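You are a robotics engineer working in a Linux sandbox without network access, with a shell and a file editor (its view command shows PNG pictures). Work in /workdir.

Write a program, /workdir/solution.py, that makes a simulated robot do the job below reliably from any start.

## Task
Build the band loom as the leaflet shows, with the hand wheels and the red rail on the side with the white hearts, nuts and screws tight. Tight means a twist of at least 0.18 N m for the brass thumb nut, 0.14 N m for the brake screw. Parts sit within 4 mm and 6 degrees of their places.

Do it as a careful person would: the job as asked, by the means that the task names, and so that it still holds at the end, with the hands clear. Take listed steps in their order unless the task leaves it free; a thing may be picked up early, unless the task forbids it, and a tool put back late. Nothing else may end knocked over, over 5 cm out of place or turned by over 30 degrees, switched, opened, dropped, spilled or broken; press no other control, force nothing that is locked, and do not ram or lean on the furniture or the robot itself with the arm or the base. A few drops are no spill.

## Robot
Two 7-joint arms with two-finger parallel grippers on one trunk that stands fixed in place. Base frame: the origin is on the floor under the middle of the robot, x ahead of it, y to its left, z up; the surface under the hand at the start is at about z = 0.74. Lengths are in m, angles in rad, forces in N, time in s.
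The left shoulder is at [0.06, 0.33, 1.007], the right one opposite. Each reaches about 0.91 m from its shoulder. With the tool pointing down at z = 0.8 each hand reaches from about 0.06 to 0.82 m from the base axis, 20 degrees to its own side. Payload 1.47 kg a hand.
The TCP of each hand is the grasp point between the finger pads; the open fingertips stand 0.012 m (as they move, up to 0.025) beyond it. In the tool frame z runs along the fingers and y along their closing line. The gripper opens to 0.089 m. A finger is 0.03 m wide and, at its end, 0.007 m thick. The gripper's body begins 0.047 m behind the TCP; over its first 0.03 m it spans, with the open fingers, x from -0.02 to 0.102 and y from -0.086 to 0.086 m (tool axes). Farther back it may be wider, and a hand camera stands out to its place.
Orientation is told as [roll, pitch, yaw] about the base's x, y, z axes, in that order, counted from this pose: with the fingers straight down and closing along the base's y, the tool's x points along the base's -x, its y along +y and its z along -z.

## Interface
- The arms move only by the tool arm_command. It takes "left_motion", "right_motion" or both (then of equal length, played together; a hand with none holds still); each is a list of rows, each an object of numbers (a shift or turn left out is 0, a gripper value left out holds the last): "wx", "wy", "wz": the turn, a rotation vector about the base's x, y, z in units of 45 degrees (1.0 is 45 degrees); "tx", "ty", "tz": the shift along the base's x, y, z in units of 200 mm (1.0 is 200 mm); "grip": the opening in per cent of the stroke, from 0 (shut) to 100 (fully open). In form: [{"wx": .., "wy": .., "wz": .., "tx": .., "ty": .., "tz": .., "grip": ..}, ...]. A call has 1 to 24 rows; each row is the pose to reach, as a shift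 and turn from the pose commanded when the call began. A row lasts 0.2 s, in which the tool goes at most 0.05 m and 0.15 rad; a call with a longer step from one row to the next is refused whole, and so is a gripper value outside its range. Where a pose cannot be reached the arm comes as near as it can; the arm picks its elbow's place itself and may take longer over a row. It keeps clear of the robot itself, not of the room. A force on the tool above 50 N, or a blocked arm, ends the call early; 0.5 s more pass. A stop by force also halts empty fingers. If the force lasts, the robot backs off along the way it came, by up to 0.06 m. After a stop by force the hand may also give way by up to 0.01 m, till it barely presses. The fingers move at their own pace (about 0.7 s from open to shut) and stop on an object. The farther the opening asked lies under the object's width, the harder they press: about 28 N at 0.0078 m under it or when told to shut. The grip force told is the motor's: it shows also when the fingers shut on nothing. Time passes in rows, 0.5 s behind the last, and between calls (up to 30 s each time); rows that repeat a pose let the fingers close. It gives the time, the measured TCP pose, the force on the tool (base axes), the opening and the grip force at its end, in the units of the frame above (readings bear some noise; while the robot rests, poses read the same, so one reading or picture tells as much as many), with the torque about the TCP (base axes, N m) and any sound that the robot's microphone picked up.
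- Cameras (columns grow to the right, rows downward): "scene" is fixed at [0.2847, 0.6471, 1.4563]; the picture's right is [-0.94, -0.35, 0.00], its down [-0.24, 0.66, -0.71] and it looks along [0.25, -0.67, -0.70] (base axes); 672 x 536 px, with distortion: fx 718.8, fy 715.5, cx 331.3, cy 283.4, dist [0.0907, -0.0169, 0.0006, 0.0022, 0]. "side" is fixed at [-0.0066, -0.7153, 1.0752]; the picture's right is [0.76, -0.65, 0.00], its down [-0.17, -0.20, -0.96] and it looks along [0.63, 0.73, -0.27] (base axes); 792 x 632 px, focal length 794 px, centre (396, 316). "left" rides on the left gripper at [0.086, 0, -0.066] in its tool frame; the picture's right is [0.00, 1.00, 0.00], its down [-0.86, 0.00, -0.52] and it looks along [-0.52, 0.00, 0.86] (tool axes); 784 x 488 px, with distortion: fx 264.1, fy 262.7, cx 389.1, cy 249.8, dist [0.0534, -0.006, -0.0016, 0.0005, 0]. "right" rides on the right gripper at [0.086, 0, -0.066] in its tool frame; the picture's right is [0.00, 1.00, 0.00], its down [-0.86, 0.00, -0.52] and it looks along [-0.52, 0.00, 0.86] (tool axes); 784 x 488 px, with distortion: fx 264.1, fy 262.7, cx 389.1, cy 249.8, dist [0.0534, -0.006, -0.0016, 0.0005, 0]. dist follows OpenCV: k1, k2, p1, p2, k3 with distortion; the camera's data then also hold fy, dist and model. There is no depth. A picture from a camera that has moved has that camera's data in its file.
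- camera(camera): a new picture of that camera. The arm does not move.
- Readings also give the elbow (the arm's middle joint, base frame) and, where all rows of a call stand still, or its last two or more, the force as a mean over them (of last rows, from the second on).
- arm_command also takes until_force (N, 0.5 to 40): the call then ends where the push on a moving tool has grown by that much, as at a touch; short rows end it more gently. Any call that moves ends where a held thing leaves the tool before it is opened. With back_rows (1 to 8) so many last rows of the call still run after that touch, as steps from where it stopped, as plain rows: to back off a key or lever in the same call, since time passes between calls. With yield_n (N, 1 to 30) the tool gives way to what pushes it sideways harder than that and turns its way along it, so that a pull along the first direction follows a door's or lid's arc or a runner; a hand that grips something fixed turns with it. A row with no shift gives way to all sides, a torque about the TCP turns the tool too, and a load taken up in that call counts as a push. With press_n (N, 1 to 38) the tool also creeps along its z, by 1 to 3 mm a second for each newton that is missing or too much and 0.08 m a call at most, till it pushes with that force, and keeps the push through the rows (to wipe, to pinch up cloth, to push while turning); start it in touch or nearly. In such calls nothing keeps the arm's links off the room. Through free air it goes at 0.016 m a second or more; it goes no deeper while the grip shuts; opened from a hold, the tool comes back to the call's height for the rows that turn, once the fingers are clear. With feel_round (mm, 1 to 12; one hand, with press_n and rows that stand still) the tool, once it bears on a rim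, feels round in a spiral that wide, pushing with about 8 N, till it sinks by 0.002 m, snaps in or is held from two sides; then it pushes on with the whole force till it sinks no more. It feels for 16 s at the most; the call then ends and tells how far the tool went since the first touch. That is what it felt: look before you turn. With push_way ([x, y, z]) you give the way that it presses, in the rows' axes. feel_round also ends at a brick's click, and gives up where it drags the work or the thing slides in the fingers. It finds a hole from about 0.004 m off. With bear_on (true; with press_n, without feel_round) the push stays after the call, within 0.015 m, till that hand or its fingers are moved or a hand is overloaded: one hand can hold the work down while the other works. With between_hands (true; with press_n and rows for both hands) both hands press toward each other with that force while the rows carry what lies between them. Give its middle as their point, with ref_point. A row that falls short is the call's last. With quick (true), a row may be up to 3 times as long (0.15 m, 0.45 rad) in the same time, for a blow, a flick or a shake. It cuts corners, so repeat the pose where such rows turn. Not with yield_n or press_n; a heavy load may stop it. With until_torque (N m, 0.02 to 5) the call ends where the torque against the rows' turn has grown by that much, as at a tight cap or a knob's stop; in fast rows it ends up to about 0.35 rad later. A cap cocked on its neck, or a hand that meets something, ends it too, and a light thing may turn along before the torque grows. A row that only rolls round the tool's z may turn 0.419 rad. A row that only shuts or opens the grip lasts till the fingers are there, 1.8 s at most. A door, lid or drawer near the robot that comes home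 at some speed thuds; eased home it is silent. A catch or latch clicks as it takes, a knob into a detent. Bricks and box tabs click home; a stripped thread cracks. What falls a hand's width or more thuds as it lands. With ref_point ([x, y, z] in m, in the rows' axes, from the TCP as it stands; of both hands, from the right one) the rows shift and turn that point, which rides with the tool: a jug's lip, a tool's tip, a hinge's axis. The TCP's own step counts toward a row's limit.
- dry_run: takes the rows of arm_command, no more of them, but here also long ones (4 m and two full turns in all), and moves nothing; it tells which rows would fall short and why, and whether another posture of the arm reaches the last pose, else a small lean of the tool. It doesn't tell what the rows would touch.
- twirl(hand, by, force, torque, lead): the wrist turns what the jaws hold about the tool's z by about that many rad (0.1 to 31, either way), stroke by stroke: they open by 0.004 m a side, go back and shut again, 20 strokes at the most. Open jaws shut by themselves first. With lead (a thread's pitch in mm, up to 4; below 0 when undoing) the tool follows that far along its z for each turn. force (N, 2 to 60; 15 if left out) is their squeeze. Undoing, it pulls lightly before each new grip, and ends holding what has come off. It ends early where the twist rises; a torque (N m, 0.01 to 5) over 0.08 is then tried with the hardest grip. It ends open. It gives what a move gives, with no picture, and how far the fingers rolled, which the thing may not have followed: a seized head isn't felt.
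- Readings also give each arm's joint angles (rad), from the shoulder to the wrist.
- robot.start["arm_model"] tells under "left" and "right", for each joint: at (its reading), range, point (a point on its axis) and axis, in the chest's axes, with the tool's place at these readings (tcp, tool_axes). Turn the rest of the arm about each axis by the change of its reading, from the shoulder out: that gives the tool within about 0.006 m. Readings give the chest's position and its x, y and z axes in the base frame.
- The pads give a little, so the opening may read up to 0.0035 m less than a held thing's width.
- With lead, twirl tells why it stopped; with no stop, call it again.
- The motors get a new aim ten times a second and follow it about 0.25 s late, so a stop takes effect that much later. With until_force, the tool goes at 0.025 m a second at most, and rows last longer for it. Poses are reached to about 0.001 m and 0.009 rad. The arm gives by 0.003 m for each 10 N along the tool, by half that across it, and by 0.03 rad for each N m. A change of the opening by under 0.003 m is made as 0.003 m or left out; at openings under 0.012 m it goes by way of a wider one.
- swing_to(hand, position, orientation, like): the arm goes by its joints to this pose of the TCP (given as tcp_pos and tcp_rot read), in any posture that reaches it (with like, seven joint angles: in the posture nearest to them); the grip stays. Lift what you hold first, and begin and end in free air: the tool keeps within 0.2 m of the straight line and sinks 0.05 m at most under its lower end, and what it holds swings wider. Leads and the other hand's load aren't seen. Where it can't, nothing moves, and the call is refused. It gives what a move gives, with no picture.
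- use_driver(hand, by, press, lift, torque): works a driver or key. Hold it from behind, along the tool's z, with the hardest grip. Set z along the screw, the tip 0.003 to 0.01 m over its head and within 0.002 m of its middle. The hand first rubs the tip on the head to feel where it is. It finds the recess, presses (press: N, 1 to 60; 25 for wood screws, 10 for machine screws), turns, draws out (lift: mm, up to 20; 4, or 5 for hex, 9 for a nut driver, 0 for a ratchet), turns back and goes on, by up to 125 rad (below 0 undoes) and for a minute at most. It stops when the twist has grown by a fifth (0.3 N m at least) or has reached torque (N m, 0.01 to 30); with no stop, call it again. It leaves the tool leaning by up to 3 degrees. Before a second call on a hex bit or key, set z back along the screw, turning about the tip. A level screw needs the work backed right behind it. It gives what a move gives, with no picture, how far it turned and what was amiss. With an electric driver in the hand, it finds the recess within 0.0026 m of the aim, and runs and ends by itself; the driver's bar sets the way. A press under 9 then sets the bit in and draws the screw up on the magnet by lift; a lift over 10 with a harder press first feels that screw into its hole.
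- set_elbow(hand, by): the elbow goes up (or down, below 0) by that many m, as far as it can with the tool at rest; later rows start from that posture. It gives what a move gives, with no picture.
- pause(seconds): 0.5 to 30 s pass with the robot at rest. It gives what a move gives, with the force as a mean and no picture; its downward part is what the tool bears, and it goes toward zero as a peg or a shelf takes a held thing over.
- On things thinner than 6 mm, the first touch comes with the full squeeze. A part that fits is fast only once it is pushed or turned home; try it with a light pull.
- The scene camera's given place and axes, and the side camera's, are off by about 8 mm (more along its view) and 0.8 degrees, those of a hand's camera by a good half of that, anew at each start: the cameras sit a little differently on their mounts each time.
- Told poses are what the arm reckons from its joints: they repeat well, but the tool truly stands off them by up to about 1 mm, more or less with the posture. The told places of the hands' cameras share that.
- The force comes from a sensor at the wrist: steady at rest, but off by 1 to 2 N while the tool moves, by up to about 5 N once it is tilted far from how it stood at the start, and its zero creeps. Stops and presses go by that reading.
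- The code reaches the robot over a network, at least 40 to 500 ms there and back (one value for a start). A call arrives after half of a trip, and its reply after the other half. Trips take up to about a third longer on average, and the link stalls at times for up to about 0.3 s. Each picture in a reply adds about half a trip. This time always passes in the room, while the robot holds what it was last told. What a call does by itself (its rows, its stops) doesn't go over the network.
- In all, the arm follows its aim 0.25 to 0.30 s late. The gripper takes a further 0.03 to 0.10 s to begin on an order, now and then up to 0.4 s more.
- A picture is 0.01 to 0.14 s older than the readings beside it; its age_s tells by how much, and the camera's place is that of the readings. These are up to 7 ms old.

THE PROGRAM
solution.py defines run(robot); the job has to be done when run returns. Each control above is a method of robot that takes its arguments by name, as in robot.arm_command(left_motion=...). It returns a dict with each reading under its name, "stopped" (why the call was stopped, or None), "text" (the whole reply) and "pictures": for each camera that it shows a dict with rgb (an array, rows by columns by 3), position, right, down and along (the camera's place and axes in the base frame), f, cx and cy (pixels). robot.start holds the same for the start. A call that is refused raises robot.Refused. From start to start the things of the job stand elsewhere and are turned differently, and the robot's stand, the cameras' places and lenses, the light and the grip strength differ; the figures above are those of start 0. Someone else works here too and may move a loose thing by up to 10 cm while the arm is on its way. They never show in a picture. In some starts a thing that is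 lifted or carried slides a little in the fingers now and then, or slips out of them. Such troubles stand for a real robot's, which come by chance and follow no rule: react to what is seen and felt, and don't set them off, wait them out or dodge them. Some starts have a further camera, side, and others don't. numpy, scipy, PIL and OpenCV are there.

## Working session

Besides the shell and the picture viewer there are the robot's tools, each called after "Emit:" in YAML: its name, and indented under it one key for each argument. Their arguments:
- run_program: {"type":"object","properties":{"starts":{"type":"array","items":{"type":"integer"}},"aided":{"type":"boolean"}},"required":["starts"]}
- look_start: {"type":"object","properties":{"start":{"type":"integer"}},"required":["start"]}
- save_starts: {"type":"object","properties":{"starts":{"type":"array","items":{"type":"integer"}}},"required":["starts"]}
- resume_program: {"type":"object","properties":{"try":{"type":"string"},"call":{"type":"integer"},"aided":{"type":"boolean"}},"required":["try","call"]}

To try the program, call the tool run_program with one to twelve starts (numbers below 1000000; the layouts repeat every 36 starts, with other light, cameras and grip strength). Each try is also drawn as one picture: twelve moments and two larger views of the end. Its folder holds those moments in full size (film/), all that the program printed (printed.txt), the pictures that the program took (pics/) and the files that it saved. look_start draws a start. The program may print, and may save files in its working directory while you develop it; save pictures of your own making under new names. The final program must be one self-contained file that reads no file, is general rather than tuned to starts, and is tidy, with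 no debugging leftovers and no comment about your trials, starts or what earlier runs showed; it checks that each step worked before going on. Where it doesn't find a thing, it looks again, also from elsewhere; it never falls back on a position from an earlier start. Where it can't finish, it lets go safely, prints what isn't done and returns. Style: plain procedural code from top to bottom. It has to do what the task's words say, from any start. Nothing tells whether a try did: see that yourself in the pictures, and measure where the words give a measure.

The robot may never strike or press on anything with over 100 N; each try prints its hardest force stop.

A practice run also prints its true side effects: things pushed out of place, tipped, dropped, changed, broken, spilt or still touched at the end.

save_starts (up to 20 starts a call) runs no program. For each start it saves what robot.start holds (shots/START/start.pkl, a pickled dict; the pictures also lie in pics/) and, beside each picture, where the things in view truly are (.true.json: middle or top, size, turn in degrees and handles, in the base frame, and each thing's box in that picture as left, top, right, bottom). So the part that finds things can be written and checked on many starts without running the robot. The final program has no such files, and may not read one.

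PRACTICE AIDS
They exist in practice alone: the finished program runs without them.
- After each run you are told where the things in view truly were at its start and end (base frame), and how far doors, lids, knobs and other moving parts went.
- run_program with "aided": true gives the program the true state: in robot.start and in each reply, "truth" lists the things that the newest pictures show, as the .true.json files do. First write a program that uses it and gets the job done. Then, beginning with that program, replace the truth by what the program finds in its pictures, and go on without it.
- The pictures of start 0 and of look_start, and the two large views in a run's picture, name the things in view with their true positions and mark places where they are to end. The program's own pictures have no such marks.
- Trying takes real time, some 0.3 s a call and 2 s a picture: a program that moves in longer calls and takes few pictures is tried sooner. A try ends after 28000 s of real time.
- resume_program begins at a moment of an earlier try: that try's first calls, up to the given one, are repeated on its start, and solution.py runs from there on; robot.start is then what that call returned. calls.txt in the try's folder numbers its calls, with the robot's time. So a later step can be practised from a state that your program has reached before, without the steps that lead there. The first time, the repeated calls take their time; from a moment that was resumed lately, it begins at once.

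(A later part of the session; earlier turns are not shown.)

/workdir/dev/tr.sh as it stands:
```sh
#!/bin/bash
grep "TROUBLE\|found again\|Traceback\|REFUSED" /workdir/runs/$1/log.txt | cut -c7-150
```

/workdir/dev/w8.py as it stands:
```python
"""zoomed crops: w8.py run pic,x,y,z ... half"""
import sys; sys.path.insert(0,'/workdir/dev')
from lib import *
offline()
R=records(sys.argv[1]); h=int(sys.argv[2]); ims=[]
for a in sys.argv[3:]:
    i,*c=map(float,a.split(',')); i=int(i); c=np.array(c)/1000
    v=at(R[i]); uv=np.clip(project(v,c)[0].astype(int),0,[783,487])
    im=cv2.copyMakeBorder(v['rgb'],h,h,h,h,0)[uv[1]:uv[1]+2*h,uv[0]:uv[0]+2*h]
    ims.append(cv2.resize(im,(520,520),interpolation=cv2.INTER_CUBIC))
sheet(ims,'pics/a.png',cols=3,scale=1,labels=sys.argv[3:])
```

Emit:
run_program:
  starts: [184,185,187,190,191,193,195,198,202,203,204]
  aided: true

```text
start 184: the program ran to its end; ended at 1428 s after 416 calls; force stops 0; side effects: none; picture: runs/021_start184/film.png
truly, at the start (base frame, m): notched post middle [0.585, 0.184, 0.782], turned 5.0 degrees; notched post middle [0.49, 0.32, 0.782], turned -97.0 degrees; notched post middle [0.602, 0.244, 0.782], turned -129.0 degrees; notched post middle [0.587, 0.417, 0.782], turned 104.0 degrees; grooved post middle [0.461, 0.38, 0.782], turned 153.0 degrees; wooden washer middle [0.306, 0.418, 0.752], turned 25.0 degrees; grooved post middle [0.73, 0.344, 0.774], turned -109.0 degrees; wooden washer middle [0.4, 0.365, 0.752], turned 5.0 degrees; warp beam middle [0.462, -0.195, 0.77], turned -90.0 degrees; cloth beam middle [0.462, -0.265, 0.77], turned -90.0 degrees; brake rail middle [0.315, 0.03, 0.757], turned -90.0 degrees; plain rail middle [0.592, 0.03, 0.757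], turned -90.0 degrees; rigid heddle middle [0.51, -0.355, 0.796], turned -90.0 degrees; brass thumb nut middle [0.263, 0.131, 0.755], turned 126.0 degrees; brass thumb nut middle [0.419, 0.257, 0.755], turned -140.0 degrees; brake screw middle [0.346, -0.299, 0.761], turned -79.0 degrees
truly, at the end (base frame, m): notched post middle [0.391, -0.079, 0.79], turned -90.0 degrees; notched post middle [0.528, 0.141, 0.79], turned -90.0 degrees; notched post middle [0.392, 0.141, 0.79], turned -90.0 degrees; notched post middle [0.527, -0.079, 0.79], turned 90.0 degrees; grooved post middle [0.401, 0.031, 0.79], turned 90.0 degrees; wooden washer middle [0.392, 0.031, 0.84], turned -87.0 degrees; grooved post middle [0.519, 0.031, 0.79], turned -90.0 degrees; wooden washer middle [0.528, 0.031, 0.84], turned -92.0 degrees; warp beam middle [0.452, 0.14, 0.81], turned -90.0 degrees; cloth beam middle [0.451, -0.079, 0.81], turned -90.0 degrees; brake rail middle [0.392, 0.03, 0.827], turned -90.0 degrees; plain rail middle [0.527, 0.031, 0.827], turned -90.0 degrees; rigid heddle middle [0.461, 0.03, 0.817], turned -90.0 degrees; brass thumb nut middle [0.392, 0.031, 0.851], turned 105.0 degrees; brass thumb nut middle [0.528, 0.031, 0.851], turned -168.0 degrees; brake screw middle [0.392, 0.14, 0.832], turned 92.0 degrees
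The loom is built.

start 185: the program ran to its end; ended at 3205 s after 1066 calls; force stops 0; side effects: loom heddle on the floor; picture: runs/021_start185/film.png
truly, at the start (base frame, m): notched post middle [0.857, 0.454, 0.774], turned -164.0 degrees; notched post middle [0.72, 0.444, 0.782], turned 81.0 degrees; notched post middle [0.802, 0.331, 0.782], turned 38.0 degrees; notched post middle [0.776, 0.377, 0.782], turned -147.0 degrees; grooved post middle [0.709, 0.526, 0.782], turned -2.0 degrees; wooden washer middle [0.529, 0.392, 0.752], turned 151.0 degrees; grooved post middle [0.703, 0.382, 0.782], turned 127.0 degrees; wooden washer middle [0.631, 0.47, 0.752], turned -40.0 degrees; warp beam middle [0.662, -0.095, 0.77], turned -90.0 degrees; cloth beam middle [0.662, -0.165, 0.77], turned -90.0 degrees; brake rail middle [0.515, 0.185, 0.757], turned 85.0 degrees; plain rail middle [0.809, -0.148, 0.757], turned -81.0 degrees; rigid heddle middle [0.71, -0.255, 0.796], turned -90.0 degrees; brass thumb nut middle [0.452, 0.181, 0.75], turned -21.0 degrees; brass thumb nut middle [0.517, 0.494, 0.755], turned 29.0 degrees; brake screw middle [0.565, -0.223, 0.761], turned -176.0 degrees
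truly, at the end (base frame, m): notched post middle [0.593, 0.241, 0.79], turned 90.0 degrees; notched post middle [0.591, 0.021, 0.79], turned -90.0 degrees; notched post middle [0.727, 0.02, 0.79], turned 90.0 degrees; notched post middle [0.729, 0.24, 0.79], turned 90.0 degrees; grooved post middle [0.719, 0.131, 0.79], turned -90.0 degrees; wooden washer middle [0.592, 0.13, 0.84], turned 53.0 degrees; grooved post middle [0.601, 0.131, 0.79], turned 90.0 degrees; wooden washer middle [0.728, 0.13, 0.84], turned -145.0 degrees; warp beam middle [0.652, 0.241, 0.81], turned -90.0 degrees; cloth beam middle [0.652, 0.021, 0.81], turned -90.0 degrees; brake rail middle [0.592, 0.13, 0.827], turned 89.0 degrees; plain rail middle [0.728, 0.13, 0.827], turned 89.0 degrees; rigid heddle middle [0.239, 0.055, 0.005], turned 6.0 degrees; brass thumb nut middle [0.592, 0.131, 0.851], turned -167.0 degrees; brass thumb nut middle [0.728, 0.13, 0.851], turned -40.0 degrees; brake screw middle [0.591, 0.021, 0.832], turned 133.0 degrees
Giving up: no way to grip the heddle was found
Not done: heddle

start 187: the program ran to its end; ended at 341 s after 160 calls; force stops 0; side effects: none; picture: runs/021_start187/film.png
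truly, at the start (base frame, m): notched post middle [0.747, 0.152, 0.774], turned -100.0 degrees; notched post middle [0.541, 0.429, 0.782], turned 74.0 degrees; notched post middle [0.785, 0.384, 0.749], turned -94.0 degrees; notched post middle [0.714, 0.322, 0.782], turned -141.0 degrees; grooved post middle [0.608, 0.384, 0.782], turned -100.0 degrees; wooden washer middle [0.361, 0.164, 0.752], turned 122.0 degrees; grooved post middle [0.788, 0.423, 0.774], turned -90.0 degrees; wooden washer middle [0.573, 0.337, 0.752], turned -109.0 degrees; warp beam middle [0.562, -0.195, 0.77], turned -90.0 degrees; cloth beam middle [0.562, -0.265, 0.77], turned -90.0 degrees; brake rail middle [0.442, 0.024, 0.757], turned 93.0 degrees; plain rail middle [0.688, -0.066, 0.757], turned -85.0 degrees; rigid heddle middle [0.61, -0.355, 0.796], turned -90.0 degrees; brass thumb nut middle [0.559, 0.231, 0.755], turned 46.0 degrees; brass thumb nut middle [0.617, 0.444, 0.755], turned -79.0 degrees; brake screw middle [0.406, -0.374, 0.761], turned 88.0 degrees
truly, at the end (base frame, m): notched post middle [0.628, 0.139, 0.79], turned -90.0 degrees; notched post middle [0.628, -0.08, 0.79], turned 90.0 degrees; notched post middle [0.785, 0.384, 0.749], turned -94.0 degrees; notched post middle [0.492, -0.08, 0.79], turned 90.0 degrees; grooved post middle [0.608, 0.384, 0.782], turned -100.0 degrees; wooden washer middle [0.361, 0.164, 0.752], turned 122.0 degrees; grooved post middle [0.788, 0.423, 0.774], turned -90.0 degrees; wooden washer middle [0.573, 0.337, 0.752], turned -109.0 degrees; warp beam middle [0.562, -0.195, 0.77], turned -90.0 degrees; cloth beam middle [0.562, -0.265, 0.77], turned -90.0 degrees; brake rail middle [0.442, 0.024, 0.757], turned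 93.0 degrees; plain rail middle [0.688, -0.066, 0.757], turned -85.0 degrees; rigid heddle middle [0.61, -0.355, 0.796], turned -90.0 degrees; brass thumb nut middle [0.559, 0.231, 0.755], turned 46.0 degrees; brass thumb nut middle [0.617, 0.444, 0.755], turned -79.0 degrees; brake screw middle [0.408, -0.374, 0.761], turned 11.0 degrees
Giving up: no way to grip the notched post was found
Not done: notched post, grooved post, grooved post, warp beam, cloth beam, red rail, blue rail, washer, washer, nut, nut, screw, screw, heddle

start 190: the program ran to its end; ended at 1564 s after 457 calls; force stops 0; side effects: none; picture: runs/021_start190/film.png
truly, at the start (base frame, m): notched post middle [0.742, 0.012, 0.774], turned 169.0 degrees; notched post middle [0.616, 0.369, 0.782], turned 15.0 degrees; notched post middle [0.641, 0.22, 0.782], turned -30.0 degrees; notched post middle [0.677, 0.387, 0.782], turned 148.0 degrees; grooved post middle [0.542, 0.376, 0.782], turned 62.0 degrees; wooden washer middle [0.366, 0.116, 0.752], turned -125.0 degrees; grooved post middle [0.79, 0.221, 0.774], turned -121.0 degrees; wooden washer middle [0.547, 0.248, 0.752], turned 163.0 degrees; warp beam middle [0.562, -0.245, 0.77], turned -90.0 degrees; cloth beam middle [0.562, -0.315, 0.77], turned -90.0 degrees; brake rail middle [0.415, -0.02, 0.757], turned -90.0 degrees; plain rail middle [0.692, -0.02, 0.757], turned -90.0 degrees; rigid heddle middle [0.61, -0.405, 0.796], turned -90.0 degrees; brass thumb nut middle [0.459, 0.388, 0.755], turned 15.0 degrees; brass thumb nut middle [0.58, 0.174, 0.755], turned -115.0 degrees; brake screw middle [0.436, -0.339, 0.761], turned -144.0 degrees
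truly, at the end (base frame, m): notched post middle [0.627, -0.13, 0.79], turned 90.0 degrees; notched post middle [0.491, -0.13, 0.79], turned -90.0 degrees; notched post middle [0.491, 0.09, 0.79], turned -90.0 degrees; notched post middle [0.627, 0.09, 0.79], turned 90.0 degrees; grooved post middle [0.618, -0.02, 0.79], turned -90.0 degrees; wooden washer middle [0.491, -0.021, 0.84], turned -161.0 degrees; grooved post middle [0.5, -0.02, 0.79], turned 90.0 degrees; wooden washer middle [0.626, -0.02, 0.84], turned 89.0 degrees; warp beam middle [0.552, 0.09, 0.81], turned -90.0 degrees; cloth beam middle [0.552, -0.129, 0.81], turned -90.0 degrees; brake rail middle [0.491, -0.02, 0.827], turned -90.0 degrees; plain rail middle [0.626, -0.02, 0.827], turned -90.0 degrees; rigid heddle middle [0.559, -0.02, 0.817], turned -90.0 degrees; brass thumb nut middle [0.627, -0.02, 0.851], turned -44.0 degrees; brass thumb nut middle [0.491, -0.02, 0.851], turned 123.0 degrees; brake screw middle [0.491, 0.09, 0.832], turned -74.0 degrees
The loom is built.

start 191: the program ran to its end; ended at 1505 s after 433 calls; force stops 0; side effects: none; picture: runs/021_start191/film.png
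truly, at the start (base frame, m): notched post middle [0.663, 0.08, 0.782], turned -90.0 degrees; notched post middle [0.508, 0.326, 0.782], turned 70.0 degrees; notched post middle [0.641, 0.139, 0.782], turned 110.0 degrees; notched post middle [0.725, 0.293, 0.774], turned 50.0 degrees; grooved post middle [0.566, 0.325, 0.782], turned 114.0 degrees; wooden washer middle [0.353, 0.192, 0.752], turned 96.0 degrees; grooved post middle [0.665, 0.403, 0.782], turned 51.0 degrees; wooden washer middle [0.457, 0.348, 0.752], turned -34.0 degrees; warp beam middle [0.512, -0.195, 0.77], turned -90.0 degrees; cloth beam middle [0.512, -0.265, 0.77], turned -90.0 degrees; brake rail middle [0.389, -0.063, 0.757], turned 92.0 degrees; plain rail middle [0.647, -0.206, 0.757], turned 86.0 degrees; rigid heddle middle [0.56, -0.355, 0.796], turned -90.0 degrees; brass thumb nut middle [0.381, 0.423, 0.755], turned -70.0 degrees; brass thumb nut middle [0.458, 0.446, 0.755], turned 104.0 degrees; brake screw middle [0.379, -0.276, 0.761], turned -119.0 degrees
truly, at the end (base frame, m): notched post middle [0.577, 0.14, 0.79], turned -90.0 degrees; notched post middle [0.577, -0.08, 0.79], turned 90.0 degrees; notched post middle [0.441, -0.08, 0.79], turned 90.0 degrees; notched post middle [0.44, 0.14, 0.79], turned 90.0 degrees; grooved post middle [0.45, 0.03, 0.79], turned 90.0 degrees; wooden washer middle [0.441, 0.03, 0.84], turned 92.0 degrees; grooved post middle [0.568, 0.03, 0.79], turned -90.0 degrees; wooden washer middle [0.577, 0.03, 0.84], turned -125.0 degrees; warp beam middle [0.501, 0.139, 0.81], turned -90.0 degrees; cloth beam middle [0.501, -0.08, 0.81], turned -89.0 degrees; brake rail middle [0.441, 0.03, 0.827], turned 90.0 degrees; plain rail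 middle [0.577, 0.03, 0.827], turned 90.0 degrees; rigid heddle middle [0.508, 0.03, 0.817], turned -90.0 degrees; brass thumb nut middle [0.441, 0.03, 0.851], turned -135.0 degrees; brass thumb nut middle [0.577, 0.03, 0.851], turned 43.0 degrees; brake screw middle [0.441, -0.08, 0.832], turned -70.0 degrees
The loom is built.

start 193: the program ran to its end; ended at 2015 s after 667 calls; force stops 0; side effects: none; picture: runs/021_start193/film.png
truly, at the start (base frame, m): notched post middle [0.56, 0.262, 0.782], turned -169.0 degrees; notched post middle [0.362, 0.466, 0.782], turned 71.0 degrees; notched post middle [0.671, 0.437, 0.774], turned 49.0 degrees; notched post middle [0.613, 0.316, 0.774], turned -142.0 degrees; grooved post middle [0.441, 0.346, 0.782], turned 120.0 degrees; wooden washer middle [0.235, 0.132, 0.752], turned 176.0 degrees; grooved post middle [0.545, 0.307, 0.782], turned 4.0 degrees; wooden washer middle [0.36, 0.348, 0.752], turned -120.0 degrees; warp beam middle [0.412, -0.145, 0.77], turned -90.0 degrees; cloth beam middle [0.412, -0.215, 0.77], turned -90.0 degrees; brake rail middle [0.286, 0.085, 0.757], turned 93.0 degrees; plain rail middle [0.586, 0.057, 0.749], turned -90.0 degrees; rigid heddle middle [0.46, -0.305, 0.796], turned -90.0 degrees; brass thumb nut middle [0.319, 0.467, 0.755], turned -105.0 degrees; brass thumb nut middle [0.251, 0.463, 0.755], turned -148.0 degrees; brake screw middle [0.384, -0.271, 0.761], turned -164.0 degrees
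truly, at the end (base frame, m): notched post middle [0.344, 0.19, 0.79], turned -90.0 degrees; notched post middle [0.48, -0.03, 0.79], turned 90.0 degrees; notched post middle [0.48, 0.19, 0.79], turned 90.0 degrees; notched post middle [0.344, -0.03, 0.79], turned 90.0 degrees; grooved post middle [0.471, 0.08, 0.79], turned -90.0 degrees; wooden washer middle [0.48, 0.081, 0.84], turned -160.0 degrees; grooved post middle [0.353, 0.08, 0.79], turned 90.0 degrees; wooden washer middle [0.344, 0.08, 0.84], turned 150.0 degrees; warp beam middle [0.403, 0.191, 0.81], turned -90.0 degrees; cloth beam middle [0.404, -0.029, 0.81], turned -90.0 degrees; brake rail middle [0.344, 0.08, 0.827], turned 90.0 degrees; plain rail middle [0.48, 0.081, 0.827], turned -90.0 degrees; rigid heddle middle [0.412, 0.08, 0.817], turned -90.0 degrees; brass thumb nut middle [0.48, 0.08, 0.851], turned -178.0 degrees; brass thumb nut middle [0.344, 0.08, 0.851], turned 125.0 degrees; brake screw middle [0.344, -0.03, 0.832], turned -90.0 degrees
The loom is built.

start 195: the program ran to its end; ended at 1689 s after 530 calls; force stops 0; side effects: none; picture: runs/021_start195/film.png
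truly, at the start (base frame, m): notched post middle [0.741, 0.143, 0.774], turned 44.0 degrees; notched post middle [0.624, 0.391, 0.782], turned -37.0 degrees; notched post middle [0.679, 0.263, 0.782], turned 30.0 degrees; notched post middle [0.782, 0.374, 0.774], turned -127.0 degrees; grooved post middle [0.546, 0.457, 0.782], turned 140.0 degrees; wooden washer middle [0.424, 0.468, 0.752], turned -116.0 degrees; grooved post middle [0.764, 0.414, 0.758], turned -94.0 degrees; wooden washer middle [0.559, 0.346, 0.752], turned 87.0 degrees; warp beam middle [0.562, -0.145, 0.77], turned -90.0 degrees; cloth beam middle [0.562, -0.215, 0.77], turned -90.0 degrees; brake rail middle [0.415, 0.08, 0.757], turned -90.0 degrees; plain rail middle [0.692, 0.08, 0.757], turned -90.0 degrees; rigid heddle middle [0.61, -0.305, 0.796], turned -90.0 degrees; brass thumb nut middle [0.408, 0.361, 0.755], turned 170.0 degrees; brass thumb nut middle [0.351, 0.303, 0.75], turned -6.0 degrees; brake screw middle [0.686, -0.335, 0.761], turned 177.0 degrees
truly, at the end (base frame, m): notched post middle [0.627, 0.189, 0.79], turned 90.0 degrees; notched post middle [0.627, -0.031, 0.79], turned -90.0 degrees; notched post middle [0.492, -0.031, 0.79], turned -90.0 degrees; notched post middle [0.491, 0.189, 0.79], turned -90.0 degrees; grooved post middle [0.618, 0.079, 0.79], turned -90.0 degrees; wooden washer middle [0.492, 0.079, 0.84], turned 127.0 degrees; grooved post middle [0.5, 0.079, 0.79], turned 90.0 degrees; wooden washer middle [0.627, 0.079, 0.84], turned -3.0 degrees; warp beam middle [0.551, 0.189, 0.81], turned -90.0 degrees; cloth beam middle [0.551, -0.031, 0.81], turned -90.0 degrees; brake rail middle [0.491, 0.079, 0.827], turned -90.0 degrees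; plain rail middle [0.627, 0.078, 0.827], turned -90.0 degrees; rigid heddle middle [0.559, 0.08, 0.817], turned -90.0 degrees; brass thumb nut middle [0.627, 0.079, 0.851], turned 130.0 degrees; brass thumb nut middle [0.491, 0.079, 0.851], turned -41.0 degrees; brake screw middle [0.49, 0.189, 0.832], turned -108.0 degrees
The loom is built.

start 198: the program ran to its end; ended at 2367 s after 903 calls; force stops 0; side effects: none; picture: runs/021_start198/film.png
truly, at the start (base frame, m): notched post middle [0.608, 0.339, 0.782], turned -123.0 degrees; notched post middle [0.427, 0.411, 0.782], turned -31.0 degrees; notched post middle [0.541, 0.326, 0.782], turned 77.0 degrees; notched post middle [0.675, 0.35, 0.774], turned 116.0 degrees; grooved post middle [0.531, 0.397, 0.782], turned -13.0 degrees; wooden washer middle [0.448, 0.256, 0.752], turned -176.0 degrees; grooved post middle [0.669, 0.412, 0.756], turned 131.0 degrees; wooden washer middle [0.41, 0.32, 0.752], turned -90.0 degrees; warp beam middle [0.462, -0.195, 0.77], turned -90.0 degrees; cloth beam middle [0.462, -0.265, 0.77], turned -90.0 degrees; brake rail middle [0.315, 0.03, 0.757], turned -90.0 degrees; plain rail middle [0.623, -0.002, 0.753], turned 83.0 degrees; rigid heddle middle [0.51, -0.355, 0.796], turned -90.0 degrees; brass thumb nut middle [0.292, 0.239, 0.755], turned 102.0 degrees; brass thumb nut middle [0.563, 0.449, 0.755], turned -52.0 degrees; brake screw middle [0.407, -0.331, 0.761], turned 173.0 degrees
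truly, at the end (base frame, m): notched post middle [0.528, 0.139, 0.79], turned -90.0 degrees; notched post middle [0.392, 0.139, 0.79], turned -90.0 degrees; notched post middle [0.529, -0.081, 0.79], turned 90.0 degrees; notched post middle [0.392, -0.081, 0.79], turned 90.0 degrees; grooved post middle [0.519, 0.029, 0.79], turned -90.0 degrees; wooden washer middle [0.392, 0.028, 0.84], turned 109.0 degrees; grooved post middle [0.401, 0.029, 0.79], turned 90.0 degrees; wooden washer middle [0.528, 0.028, 0.84], turned 180.0 degrees; warp beam middle [0.452, 0.139, 0.81], turned -90.0 degrees; cloth beam middle [0.453, -0.081, 0.81], turned -90.0 degrees; brake rail middle [0.392, 0.028, 0.827], turned -90.0 degrees; plain rail middle [0.528, 0.029, 0.827], turned 89.0 degrees; rigid heddle middle [0.461, 0.028, 0.817], turned -90.0 degrees; brass thumb nut middle [0.392, 0.028, 0.851], turned 61.0 degrees; brass thumb nut middle [0.528, 0.029, 0.851], turned -112.0 degrees; brake screw middle [0.392, 0.138, 0.832], turned 93.0 degrees
The loom is built.

start 202: the program ran to its end; ended at 1403 s after 396 calls; force stops 0; side effects: none; picture: runs/021_start202/film.png
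truly, at the start (base frame, m): notched post middle [0.746, 0.011, 0.774], turned 49.0 degrees; notched post middle [0.582, 0.307, 0.782], turned 5.0 degrees; notched post middle [0.63, 0.238, 0.782], turned 82.0 degrees; notched post middle [0.787, 0.307, 0.774], turned 78.0 degrees; grooved post middle [0.546, 0.399, 0.782], turned 80.0 degrees; wooden washer middle [0.414, 0.398, 0.752], turned 17.0 degrees; grooved post middle [0.63, 0.436, 0.782], turned 26.0 degrees; wooden washer middle [0.639, 0.324, 0.752], turned 97.0 degrees; warp beam middle [0.562, -0.195, 0.77], turned -90.0 degrees; cloth beam middle [0.562, -0.265, 0.77], turned -90.0 degrees; brake rail middle [0.414, -0.027, 0.757], turned -105.0 degrees; plain rail middle [0.692, 0.03, 0.757], turned -90.0 degrees; rigid heddle middle [0.61, -0.355, 0.796], turned -90.0 degrees; brass thumb nut middle [0.489, 0.376, 0.755], turned -71.0 degrees; brass thumb nut middle [0.478, 0.317, 0.755], turned 165.0 degrees; brake screw middle [0.402, -0.258, 0.761], turned 12.0 degrees
truly, at the end (base frame, m): notched post middle [0.492, 0.142, 0.79], turned 90.0 degrees; notched post middle [0.491, -0.078, 0.79], turned -90.0 degrees; notched post middle [0.627, -0.079, 0.79], turned 90.0 degrees; notched post middle [0.627, 0.141, 0.79], turned 90.0 degrees; grooved post middle [0.5, 0.032, 0.79], turned 90.0 degrees; wooden washer middle [0.491, 0.032, 0.84], turned -90.0 degrees; grooved post middle [0.618, 0.032, 0.79], turned -90.0 degrees; wooden washer middle [0.627, 0.031, 0.84], turned 10.0 degrees; warp beam middle [0.551, 0.141, 0.81], turned -90.0 degrees; cloth beam middle [0.551, -0.079, 0.81], turned -90.0 degrees; brake rail middle [0.491, 0.032, 0.827], turned -90.0 degrees; plain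 rail middle [0.626, 0.031, 0.827], turned -90.0 degrees; rigid heddle middle [0.559, 0.032, 0.817], turned -90.0 degrees; brass thumb nut middle [0.491, 0.032, 0.851], turned -109.0 degrees; brass thumb nut middle [0.627, 0.031, 0.851], turned 129.0 degrees; brake screw middle [0.49, -0.078, 0.832], turned -136.0 degrees
The loom is built.

start 203: the program ran to its end; ended at 1782 s after 636 calls; force stops 0; side effects: none; picture: runs/021_start203/film.png
truly, at the start (base frame, m): notched post middle [0.813, 0.304, 0.774], turned 49.0 degrees; notched post middle [0.665, 0.347, 0.782], turned 64.0 degrees; notched post middle [0.697, 0.227, 0.782], turned -57.0 degrees; notched post middle [0.634, 0.23, 0.782], turned -165.0 degrees; grooved post middle [0.598, 0.415, 0.782], turned -77.0 degrees; wooden washer middle [0.527, 0.395, 0.752], turned -61.0 degrees; grooved post middle [0.736, 0.37, 0.782], turned 47.0 degrees; wooden washer middle [0.638, 0.298, 0.752], turned 69.0 degrees; warp beam middle [0.612, -0.195, 0.77], turned -90.0 degrees; cloth beam middle [0.612, -0.265, 0.77], turned -90.0 degrees; brake rail middle [0.465, 0.03, 0.757], turned -90.0 degrees; plain rail middle [0.742, 0.03, 0.757], turned -90.0 degrees; rigid heddle middle [0.66, -0.355, 0.796], turned -90.0 degrees; brass thumb nut middle [0.587, 0.271, 0.755], turned -69.0 degrees; brass thumb nut middle [0.533, 0.257, 0.755], turned 18.0 degrees; brake screw middle [0.729, -0.322, 0.761], turned 13.0 degrees
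truly, at the end (base frame, m): notched post middle [0.542, 0.141, 0.79], turned 90.0 degrees; notched post middle [0.678, -0.079, 0.79], turned 90.0 degrees; notched post middle [0.678, 0.141, 0.79], turned -90.0 degrees; notched post middle [0.542, -0.079, 0.79], turned 90.0 degrees; grooved post middle [0.669, 0.031, 0.79], turned -90.0 degrees; wooden washer middle [0.542, 0.031, 0.84], turned -163.0 degrees; grooved post middle [0.551, 0.031, 0.79], turned 90.0 degrees; wooden washer middle [0.678, 0.03, 0.84], turned -19.0 degrees; warp beam middle [0.602, 0.141, 0.81], turned -90.0 degrees; cloth beam middle [0.603, -0.079, 0.81], turned -90.0 degrees; brake rail middle [0.542, 0.03, 0.827], turned -90.0 degrees; plain rail middle [0.679, 0.031, 0.827], turned -90.0 degrees; rigid heddle middle [0.66, -0.355, 0.796], turned -90.0 degrees; brass thumb nut middle [0.542, 0.031, 0.851], turned -112.0 degrees; brass thumb nut middle [0.678, 0.031, 0.851], turned -6.0 degrees; brake screw middle [0.542, -0.08, 0.832], turned 84.0 degrees
Giving up: the screw was not gripped as planned
Not done: screw, heddle

start 204: the program ran to its end; ended at 2805 s after 1119 calls; force stops 0; side effects: none; picture: runs/021_start204/film.png
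truly, at the start (base frame, m): notched post middle [0.469, 0.282, 0.782], turned 5.0 degrees; notched post middle [0.463, 0.354, 0.782], turned 113.0 degrees; notched post middle [0.556, 0.327, 0.782], turned -49.0 degrees; notched post middle [0.61, 0.296, 0.774], turned 85.0 degrees; grooved post middle [0.436, 0.433, 0.782], turned 88.0 degrees; wooden washer middle [0.39, 0.509, 0.75], turned -139.0 degrees; grooved post middle [0.719, 0.39, 0.774], turned 104.0 degrees; wooden washer middle [0.377, 0.44, 0.752], turned -144.0 degrees; warp beam middle [0.412, -0.145, 0.77], turned -90.0 degrees; cloth beam middle [0.412, -0.215, 0.77], turned -90.0 degrees; brake rail middle [0.271, 0.046, 0.757], turned 80.0 degrees; plain rail middle [0.542, 0.08, 0.757], turned -90.0 degrees; rigid heddle middle [0.46, -0.305, 0.796], turned -90.0 degrees; brass thumb nut middle [0.236, 0.432, 0.755], turned 54.0 degrees; brass thumb nut middle [0.218, 0.354, 0.755], turned 2.0 degrees; brake screw middle [0.362, -0.323, 0.761], turned 48.0 degrees
truly, at the end (base frame, m): notched post middle [0.34, -0.031, 0.79], turned -90.0 degrees; notched post middle [0.476, 0.189, 0.79], turned 90.0 degrees; notched post middle [0.34, 0.19, 0.79], turned -90.0 degrees; notched post middle [0.476, -0.031, 0.79], turned 90.0 degrees; grooved post middle [0.349, 0.079, 0.79], turned 90.0 degrees; wooden washer middle [0.34, 0.08, 0.84], turned 44.0 degrees; grooved post middle [0.467, 0.079, 0.79], turned -90.0 degrees; wooden washer middle [0.475, 0.079, 0.84], turned 111.0 degrees; warp beam middle [0.401, 0.189, 0.81], turned -90.0 degrees; cloth beam middle [0.4, -0.03, 0.81], turned -90.0 degrees; brake rail middle [0.34, 0.079, 0.827], turned 90.0 degrees; plain rail middle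 [0.476, 0.079, 0.827], turned -90.0 degrees; rigid heddle middle [0.408, 0.079, 0.817], turned -90.0 degrees; brass thumb nut middle [0.476, 0.079, 0.851], turned -21.0 degrees; brass thumb nut middle [0.34, 0.079, 0.851], turned -105.0 degrees; brake screw middle [0.34, -0.031, 0.832], turned 14.0 degrees
The loom is built.
```

```bash
cd /workdir; cat pics/drop1.txt; for s in 185 187 203; do echo == $s; bash dev/tr.sh 021_start$s | head -40 | cut -c1-120; done
```

```text
  NO notched post 16 [169.  81. -23.] up [0. 1. 0.] yaw -173.0
notched post 1 of 40
  NO grooved post 3 [ 29. 177.  -8.] up [1. 0. 0.] yaw 180.0
  NO grooved post 16 [206. 311. -16.] up [1. 0. 0.] yaw 94.0
grooved post 2 of 40
warp beam 0 of 40
cloth beam 0 of 40
  NO red rail 30 [-62. -34.   9.] up [0. 1. 0.] yaw 156.0
  NO red rail 0 [-56.  76.   9.] up [0. 1. 0.] yaw -20.0
  NO red rail 12 [-73. -70.   9.] up [0. 1. 0.] yaw -172.0
  NO red rail 12 [-104.   24.  -15.] up [ 0.  0. -1.] yaw -88.0
  NO red rail 6 [-42.  37.   9.] up [0. 1. 0.] yaw 136.0
  NO red rail 19 [-104.  -44.  -15.] up [0. 1. 0.] yaw 92.0
  NO red rail 12 [-115.   19.  -15.] up [ 0.  0. -1.] yaw -92.0
red rail 7 of 40
  NO blue rail 5 [  78. -268.  -15.] up [0. 1. 0.] yaw -8.0
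  NO blue rail 5 [ 198. -313.  -23.] up [ 0.  0. -1.] yaw -92.0
  NO blue rail 12 [ 38. -37.   9.] up [0. 1. 0.] yaw 8.0
  NO blue rail 19 [43. 54.  9.] up [0. 1. 0.] yaw 172.0
  NO blue rail 21 [104.  48. -15.] up [ 0.  0. -1.] yaw -92.0
  NO blue rail 16 [172.   2. -23.] up [ 0.  0. -1.] yaw -88.0
  NO blue rail 30 [ 70. -74.   9.] up [0. 1. 0.] yaw 36.0
  NO blue rail 19 [104. -11. -15.] up [0. 0. 1.] yaw 88.0
blue rail 8 of 40
  NO washer 12 [-52.  80.  12.] up [1. 0. 0.] yaw 147.0
  NO washer 3 [-69.  68.  12.] up [1. 0. 0.] yaw 115.0
  NO washer 0 [-13. 160. -12.] up [1. 0. 0.] yaw 115.0
  NO washer 30 [ 21. 157. -12.] up [1. 0. 0.] yaw 82.0
  NO washer 6 [49. 57. 12.] up [1. 0. 0.] yaw 131.0
  NO washer 12 [-16. 162. -12.] up [1. 0. 0.] yaw 131.0
  NO washer 6 [-21.  91.   4.] up [0. 0. 1.] yaw 0.0
  NO washer 16 [ 46. 100.   4.] up [0. 0. 1.] yaw 0.0
washer 8 of 40
  NO nut 0 [-50. 135.  13.] up [1. 0. 0.] yaw -60.0
  NO nut 6 [-19.  57.   7.] up [0. 0. 1.] yaw 0.0
  NO nut 21 [-100.  126.  -11.] up [1. 0. 0.] yaw 165.0
  NO nut 21 [-25.  39.  13.] up [1. 0. 0.] yaw -105.0
  NO nut 30 [-195.  180.  -17.] up [ 0.  0. -1.] yaw 180.0
  NO nut 9 [-40.  49.   7.] up [ 0.  0. -1.] yaw 180.0
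nut 6 of 40
  NO screw 12 [ 34. -77.  10.] up [0.9 0.  0.4] yaw 60.0
  NO screw 2 [ 60. -74.  13.] up [1. 0. 0.] yaw -144.0
  NO screw 12 [  1. -77.  10.] up [0.9 0.  0.4] yaw 132.0
  NO screw 21 [ -9. -84.  10.] up [0.9 0.  0.4] yaw -144.0
screw 4 of 40
  NO heddle 9 [  20. -290.  -18.] up [1. 0. 0.] yaw -171.0
  NO heddle 5 [   4. -149.    6.] up [1. 0. 0.] yaw -4.0
  NO heddle 6 [  10. -243.  -18.] up [1. 0. 0.] yaw 76.0
  NO heddle 8 [ 20. -61.   6.] up [1. 0. 0.] yaw 144.0
  NO heddle 19 [   4. -122.    6.] up [1. 0. 0.] yaw 32.0
heddle 5 of 40
== 185
 298] TROUBLE the notched post needs a second look
 321] found again notched post [728.7, 238.5, 789.8] yaw 89.3 tilt 0.0 0.66 True seated
 664] TROUBLE the blue rail needs a second look
 686] found again blue rail [728.0, 128.3, 826.7] yaw -90.6 tilt 0.0 0.75 True seated
 755] TROUBLE the washer needs a second look
 781] found again washer [728.7, 128.3, 840.3] yaw 88.5 tilt 0.0 0.68 True seated
 856] TROUBLE the nut needs a second look
 879] found again nut [728.5, 129.0, 857.0] yaw 90.3 tilt 0.0 0.57 True seated
1512] TROUBLE the screw does not show where it was
1522] found again screw [563.9, -221.8, 761.0] yaw 17.7 tilt 90.0 0.51 True loose
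1561] TROUBLE the screw needs a second look
1576] found again screw [490.7, -62.3, 758.1] yaw 45.4 tilt 61.6 0.63 True loose
1807] TROUBLE the heddle was not gripped as planned
1817] found again heddle [710.4, -255.9, 795.0] yaw 89.7 tilt 0.0 0.6 True loose
1846] TROUBLE the heddle needs a second look
2048] found again heddle [868.8, -44.5, 743.2] yaw -137.3 tilt 90.0 0.39 False loose
2048] TROUBLE no way to grip the heddle was found
2391] TROUBLE the heddle was not found
2490] found again heddle [868.8, -44.4, 743.6] yaw -136.8 tilt 90.0 0.43 True loose
2490] TROUBLE no way to grip the heddle was found
2857] TROUBLE the heddle was not found
2868] found again heddle [868.1, -45.2, 743.9] yaw 131.6 tilt 90.0 0.43 True loose
2868] TROUBLE no way to grip the heddle was found
2878] found again heddle [869.2, -44.5, 742.3] yaw 31.4 tilt 90.0 0.41 True loose
2878] TROUBLE no way to grip the heddle was found
3156] TROUBLE the heddle was not found
3196] found again heddle [869.2, -44.5, 742.0] yaw 7.1 tilt 90.0 0.42 True loose
3196] TROUBLE no way to grip the heddle was found
== 187
 240] TROUBLE no way to grip the notched post was found
 252] found again notched post [784.5, 384.4, 749.4] yaw 86.2 tilt 90.0 0.68 True loose
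 252] TROUBLE no way to grip the notched post was found
 262] found again notched post [784.4, 384.1, 749.1] yaw 86.1 tilt 90.0 0.73 True loose
 262] TROUBLE no way to grip the notched post was found
 273] found again notched post [784.6, 384.0, 749.3] yaw 86.1 tilt 90.0 0.71 True loose
 273] TROUBLE no way to grip the notched post was found
 283] found again notched post [784.5, 384.2, 748.3] yaw 86.1 tilt 90.0 0.69 True loose
 283] TROUBLE no way to grip the notched post was found
 292] found again notched post [784.4, 384.2, 748.8] yaw 86.1 tilt 90.0 0.7 True loose
 292] TROUBLE no way to grip the notched post was found
 303] found again notched post [784.5, 384.0, 749.0] yaw 86.0 tilt 90.0 0.63 True loose
 303] TROUBLE no way to grip the notched post was found
 314] found again notched post [784.5, 384.2, 749.4] yaw 86.0 tilt 90.0 0.62 True loose
 314] TROUBLE no way to grip the notched post was found
 325] found again notched post [784.5, 384.3, 749.4] yaw 86.0 tilt 90.0 0.71 True loose
 325] TROUBLE no way to grip the notched post was found
 336] found again notched post [784.7, 384.1, 748.9] yaw 86.2 tilt 90.0 0.69 True loose
 336] TROUBLE no way to grip the notched post was found
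== 203
 464] TROUBLE the blue rail slipped out of the fingers
 474] found again blue rail [749.4, 47.8, 757.9] yaw 90.4 tilt 0.0 0.83 False loose
1242] TROUBLE the screw was not gripped as planned
1288] found again screw [558.7, -355.8, 760.9] yaw 9.6 tilt 90.0 0.57 True loose
1310] TROUBLE the screw was not gripped as planned
1360] found again screw [558.7, -356.0, 760.8] yaw 9.6 tilt 90.0 0.56 True loose
1378] TROUBLE the screw was not gripped as planned
1423] found again screw [558.6, -355.8, 760.5] yaw 13.0 tilt 90.0 0.58 True loose
1445] TROUBLE the screw was not gripped as planned
1492] found again screw [558.5, -355.6, 760.6] yaw 4.0 tilt 90.0 0.55 True loose
1509] TROUBLE the screw was not gripped as planned
1554] found again screw [558.5, -355.9, 760.0] yaw -7.8 tilt 90.0 0.6 True loose
1572] TROUBLE the screw was not gripped as planned
1617] found again screw [580.1, -351.6, 760.3] yaw 11.5 tilt 90.0 0.56 False loose
1638] TROUBLE the screw was not gripped as planned
1648] found again screw [580.1, -351.0, 760.3] yaw 16.8 tilt 90.0 0.54 True loose
1688] TROUBLE the screw was not gripped as planned
1698] found again screw [580.2, -351.1, 760.2] yaw -5.8 tilt 90.0 0.55 True loose
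1731] TROUBLE the screw was not gripped as planned
1744] found again screw [580.3, -352.2, 761.1] yaw -170.9 tilt 90.0 0.5 True loose
1779] TROUBLE the screw was not gripped as planned
```

```bash
cd /workdir; awk -F'[][ ]+' '$3+0>=1790 && $3+0<=1866' runs/021_start185/log.txt | cut -c7-220 | grep -v "have" | head -70
```

```text
1790] #519 arm_c r n=1  p=[590.8, 21.4, 866.4] r=[2, 1, 152] F=[0.2, 0.0, -1.0] gap=38.3 q357=[-0.0, -0.0, 1.1] 
1791] #520 arm_c r n=4  p=[591.3, 23.1, 921.3] r=[2, 1, 152] F=[0.2, -0.1, -1.0] gap=38.3 q357=[-0.0, -0.0, 1.1] 
1791] turned 37.175000000000004
1791] #521 picture 124 right
1791] loom [0.82 0.79] [-0.5 -0.7 -0.8]
1791] ref 0.87 [-0.6 -0.1 -0.  -0.   0.  -1.1]
1791] on thread 0.83 [ 0.1 -0.1 -6.6  0.5  1.9 -0. ] [590.5, 20.1, 831.5] yaw 179.3 tilt 0.1
1791] === checkpoint 521 heddle 273MB cpu 173
1791] PLAN heddle right 3.4 final
1797] #522 arm_c r n=20  p=[709.1, -218.0, 898.1] r=[0, -30, -90] F=[0.2, -0.2, -1.0] gap=79.6 q357=[0.1, -0.5, -1.1] 
1797] #523 picture 125 right
1797] pick heddle 0.67 [ 0.4 -1.   0.   0.1 -0.   7. ] [710.1, -257.5, 795.3] yaw 90.2 tilt 0.0
1799] #524 arm_c r n=2  p=[709.5, -226.2, 883.7] r=[0, -30, -90] F=[0.0, -0.1, -1.2] gap=79.6 q357=[0.1, -0.6, -1.1] 
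1802] #525 arm_c r n=5 {'until_force': 4} p=[709.8, -246.7, 850.0] r=[0, -30, -90] F=[0.0, -0.2, -0.8] gap=79.6 q357=[0.1, -0.6, -1.1] 
1804] #526 arm_c r n=1  p=[710.1, -246.7, 850.2] r=[0, -30, -90] F=[-0.1, -0.3, -0.9] gap=68.0 q357=[0.1, -0.6, -1.1] 
1805] #527 arm_c r n=1  p=[710.1, -246.7, 850.2] r=[0, -30, -90] F=[0.2, -0.1, -0.8] gap=79.9 q357=[0.1, -0.6, -1.1] 
1807] #528 arm_c r n=4  p=[709.6, -218.0, 897.5] r=[0, -30, -90] F=[0.3, 0.1, -1.0] gap=79.9 q357=[0.1, -0.5, -1.1] 
1807] TROUBLE the heddle was not gripped as planned
1809] #529 arm_c r n=6  p=[709.7, -272.6, 965.7] r=[0, -4, -90] F=[0.3, -0.1, -0.8] gap=88.7 q357=[0.2, -0.2, -1.4] 
1809] #530 picture 126 right
1813] #531 arm_c r n=15  p=[667.6, -301.0, 956.2] r=[-16, 5, 178] F=[0.3, -0.2, -0.8] gap=88.7 q357=[0.1, 0.3, -0.1] 
1813] #532 picture 127 right
1817] #533 arm_c r n=14  p=[630.5, -235.2, 945.5] r=[-28, -3, 87] F=[0.4, -0.2, -0.7] gap=88.7 q357=[-0.2, -0.1, 1.9] 
1817] #534 picture 128 right
1817] found again heddle [710.4, -255.9, 795.0] yaw 89.7 tilt 0.0 0.6 True loose
1817] === checkpoint 534 heddle 273MB cpu 175
1817] PLAN heddle right 3.4 stop
1823] #535 arm_c r n=16  p=[709.9, -255.5, 904.8] r=[0, 0, 180] F=[0.3, -0.2, -1.0] gap=25.9 q357=[0.1, -0.1, 0.2] 
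1823] #536 picture 129 right
1823] pick heddle 0.76 [-0.2 -0.1  0.   0.1  0.   4.7] [710.2, -256.0, 795.1] yaw 89.9 tilt 0.0
1824] #537 arm_c r n=2  p=[709.5, -255.7, 890.0] r=[0, 0, 180] F=[0.1, 0.0, -0.7] gap=25.9 q357=[0.1, -0.1, 0.2] 
1827] #538 arm_c r n=5 {'until_force': 4} p=[710.0, -255.6, 849.2] r=[0, 0, 180] F=[0.2, -0.1, -1.0] gap=25.9 q357=[0.1, -0.1, 0.2] 
1828] #539 arm_c r n=1  p=[710.1, -255.6, 849.4] r=[0, 0, 180] F=[0.1, -0.1, -0.8] gap=12.1 q357=[0.1, -0.1, 0.2] 
1830] #540 arm_c r n=3 {'until_force': 7} p=[709.8, -255.6, 879.5] r=[0, 0, 180] F=[0.4, -0.1, -1.3] gap=12.1 q357=[0.1, -0.1, 0.2] 
1835] #541 arm_c r n=20  p=[490.2, 54.7, 858.5] r=[0, 0, -90] F=[0.2, -0.1, -1.2] gap=12.1 q357=[0.5, -0.3, -0.7] 
1836] #542 arm_c r n=2  p=[489.0, 54.2, 859.9] r=[0, 0, -90] F=[0.3, -0.2, -1.1] gap=12.1 q357=[0.5, -0.3, -0.7] 
1836] #543 picture 130 right
1836] in hand 0.70 [-0.2  0.3  0.  -0. ] 0.50 [-0.6  0.1  2.4  0.3] 
1841] #544 arm_c r n=20 {'until_force': 4} p=[489.9, 55.2, 846.3] r=[0, 0, -90] F=[0.4, -0.2, -0.1] gap=12.1 q357=[0.5, -0.3, -0.7] stopped in row 15 (right hand): touch
1843] #545 arm_c r n=12 {'until_force': 4} p=[489.0, 53.7, 846.4] r=[0, 0, -90] F=[-0.2, -0.1, 0.0] gap=12.1 q357=[0.4, -0.3, -0.7] stopped in row 4 (right hand): touch
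1844] #546 arm_c r n=1  p=[489.2, 53.6, 846.3] r=[0, 0, -90] F=[0.3, -0.2, -0.7] gap=25.9 q357=[0.4, -0.3, -0.7] 
1846] #547 arm_c r n=4  p=[488.5, 53.6, 901.8] r=[0, 0, -90] F=[0.2, -0.4, -0.8] gap=25.9 q357=[0.5, -0.2, -0.7] 
1846]      ['heard: thud']
1846] #548 picture 131 right
1846] placed 0.01 [ 2.5 -0.6  0.   0.  -0.1 28.4]
1846] TROUBLE the heddle needs a second look
1851] #549 arm_c r n=20  p=[328.4, -519.9, 1058.6] r=[0, 0, 145] F=[0.2, -0.1, -1.0] gap=25.9 q357=[-0.1, -0.1, 0.1] 
1852] #550 arm_c r n=2  p=[331.8, -519.5, 1059.7] r=[0, 0, 145] F=[0.3, -0.1, -1.0] gap=25.9 q357=[-0.1, -0.1, 0.1] 
1856] #551 arm_c l n=16  p=[501.5, 86.1, 962.2] r=[9, -1, 121] F=[-0.4, -0.2, -0.1] gap=88.7 q357=[0.9, -0.1, -0.4] 
1856] #552 picture 132 left
1860] #553 arm_c l n=14  p=[497.6, 88.4, 962.4] r=[-9, -1, 29] F=[0.1, 0.3, -0.5] gap=88.7 q357=[1.2, 0.1, -2.2] 
1860] #554 picture 133 left
1865] #555 arm_c l n=20  p=[484.1, 100.7, 956.5] r=[15, 5, 157] F=[0.0, 0.3, -0.7] gap=88.7 q357=[1.0, 0.3, -0.2] 
```

```bash
cd /workdir; awk -F'[][ ]+' '$3+0>=1222 && $3+0<=1312' runs/021_start203/log.txt | cut -c7-200 | grep -v "have" | grep -v "n=[12][0-9] " | head -50
```

```text
1232] #396 arm_c l n=3  p=[329.3, 521.2, 1060.1] r=[0, 0, -145] F=[0.3, -0.5, 0.8] gap=37.9 q357=[-0.3, -0.2, 0.2] 
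1235] #398 picture 86 right
1235] pick screw 0.66 [-0.4  0.7  0.   0.  -0.1 -3.7] [559.0, -356.3, 761.1] yaw -168.5 tilt 90.0
1236] #399 arm_c r n=2  p=[553.4, -357.3, 821.2] r=[0, 15, -168] F=[-1.7, 0.6, 0.6] gap=40.0 q357=[0.7, -0.2, -0.1] 
1239] #400 arm_c r n=5 {'until_force': 4} p=[563.9, -355.0, 781.9] r=[0, 15, -168] F=[-1.7, 0.6, 0.5] gap=40.0 q357=[0.6, -0.4, 0.0] 
1240] #401 arm_c r n=1  p=[563.8, -353.3, 781.9] r=[0, 15, -168] F=[-1.6, 3.2, 0.5] gap=31.6 q357=[0.6, -0.4, 0.0] 
1241] #402 arm_c r n=1  p=[564.0, -354.7, 781.8] r=[0, 15, -168] F=[-1.8, 0.6, 0.3] gap=40.4 q357=[0.6, -0.4, 0.0] 
1242] #403 arm_c r n=4  p=[550.1, -357.6, 835.1] r=[0, 15, -168] F=[-1.7, 0.8, 0.5] gap=40.4 q357=[0.8, -0.2, -0.2] 
1242] TROUBLE the screw was not gripped as planned
1248] #405 arm_c l n=8  p=[454.2, 411.7, 915.9] r=[0, -4, -180] F=[0.1, -0.4, 0.9] gap=88.8 q357=[-0.2, -0.0, -0.2] 
1248] #406 picture 87 left
1250] #407 arm_c l n=9  p=[697.9, 404.1, 895.2] r=[-19, 14, 145] F=[0.4, -0.9, 0.6] gap=88.8 q357=[-0.1, -0.1, -0.6] 
1250] #408 picture 88 left
1254] #410 picture 89 left
1257] #411 arm_c l n=9  p=[705.9, 195.7, 896.1] r=[-18, 14, 115] F=[0.3, -0.5, 0.3] gap=88.8 q357=[0.0, -0.0, -0.9] 
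1257] #412 picture 90 left
1265] #415 picture 91 right
1268] #416 arm_c r n=9  p=[704.9, -134.0, 894.4] r=[19, 14, -115] F=[-1.6, 0.4, 0.5] gap=88.8 q357=[0.8, -0.8, -0.3] 
1268] #417 picture 92 right
1270] #418 arm_c r n=7  p=[722.5, -332.5, 905.4] r=[15, 5, -147] F=[-2.0, 0.8, 0.3] gap=88.8 q357=[0.6, -0.7, -0.1] 
1270] #419 picture 93 right
1277] #420 arm_c r n=7  p=[552.5, -384.4, 863.7] r=[-9, -1, -151] F=[-1.1, 0.2, 0.4] gap=88.8 q357=[0.9, -0.2, -0.5] 
1277] #421 picture 94 right
1281] #423 picture 95 right
1288] #425 arm_c r n=5  p=[498.8, -358.5, 835.8] r=[-34, 12, 142] F=[-1.6, 0.3, 0.9] gap=88.8 q357=[1.6, 0.7, -0.3] 
1288] #426 picture 96 right
1288] found again screw [558.7, -355.8, 760.9] yaw 9.6 tilt 90.0 0.57 True loose
1288] === checkpoint 426 screw 275MB cpu 183
1288] PLAN screw right 5.8 stop
1302] #428 arm_c r n=5  p=[572.6, -371.3, 832.7] r=[15, 0, 10] F=[-1.0, 0.5, 1.0] gap=40.4 q357=[2.0, 1.0, 2.2] 
1302] #429 picture 97 right
1302] pick screw 0.74 [-0.4  0.4 -0.   0.  -0.  24. ] [558.3, -355.5, 760.9] yaw -169.1 tilt 90.0
1304] #430 arm_c r n=2  p=[572.0, -369.6, 819.6] r=[15, 0, 11] F=[-1.0, 0.4, 0.5] gap=40.4 q357=[2.0, 1.0, 2.2] 
1306] #431 arm_c r n=5 {'until_force': 4} p=[569.4, -357.5, 779.3] r=[15, 0, 11] F=[-1.5, 0.3, 1.0] gap=40.4 q357=[2.1, 1.1, 2.1] 
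1307] #432 arm_c r n=1  p=[569.5, -357.4, 780.0] r=[15, 0, 11] F=[-1.8, 1.5, 2.3] gap=34.3 q357=[2.1, 1.1, 2.1] 
1308] #433 arm_c r n=1  p=[569.5, -357.6, 779.8] r=[15, 0, 11] F=[-0.8, 0.3, 1.0] gap=40.0 q357=[2.1, 1.1, 2.1] 
1310] #434 arm_c r n=4  p=[573.0, -371.9, 832.7] r=[15, 0, 11] F=[-1.3, 0.6, 0.8] gap=40.0 q357=[2.0, 1.0, 2.2] 
1310] TROUBLE the screw was not gripped as planned
1311] #435 set_e r n=0 {'by': 0.0551014445017024} p=[572.6, -372.2, 832.6] r=[15, 0, 11] F=[-1.1, 0.5, 0.5] gap=40.0 q357=[2.8, 0.4, 2.5] 
```

```bash
cd /workdir; grep -h -A6 "pick heddle" runs/0[12]*/log.txt | grep "n=1  p" | grep -o "gap=[0-9.]*" | sort | uniq -c | tr '\n' ' '; grep "have screw" runs/021_start203/log.txt | cut -c7-100; python3 dev/w8.py 021_start203 70 86,559,-356,761 94,559,-356,761 95,559,-356,761 96,559,-356,761 97,559,-356,761 93,559,-356,761
```

```text
      2 gap=11.8       4 gap=11.9      15 gap=12.0       5 gap=12.1       2 gap=12.2       1 gap=68.0       1 gap=79.9  146]   have screw block [510.2, -355.3, 759.2] yaw -0.1 tilt 0.0 0.84
 146]   have screw [730.5, -322.1, 761.8] yaw -173.5 tilt 90.0 0.55
 146]   have screw [559.4, -357.0, 761.1] yaw -168.2 tilt 90.0 0.46
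```

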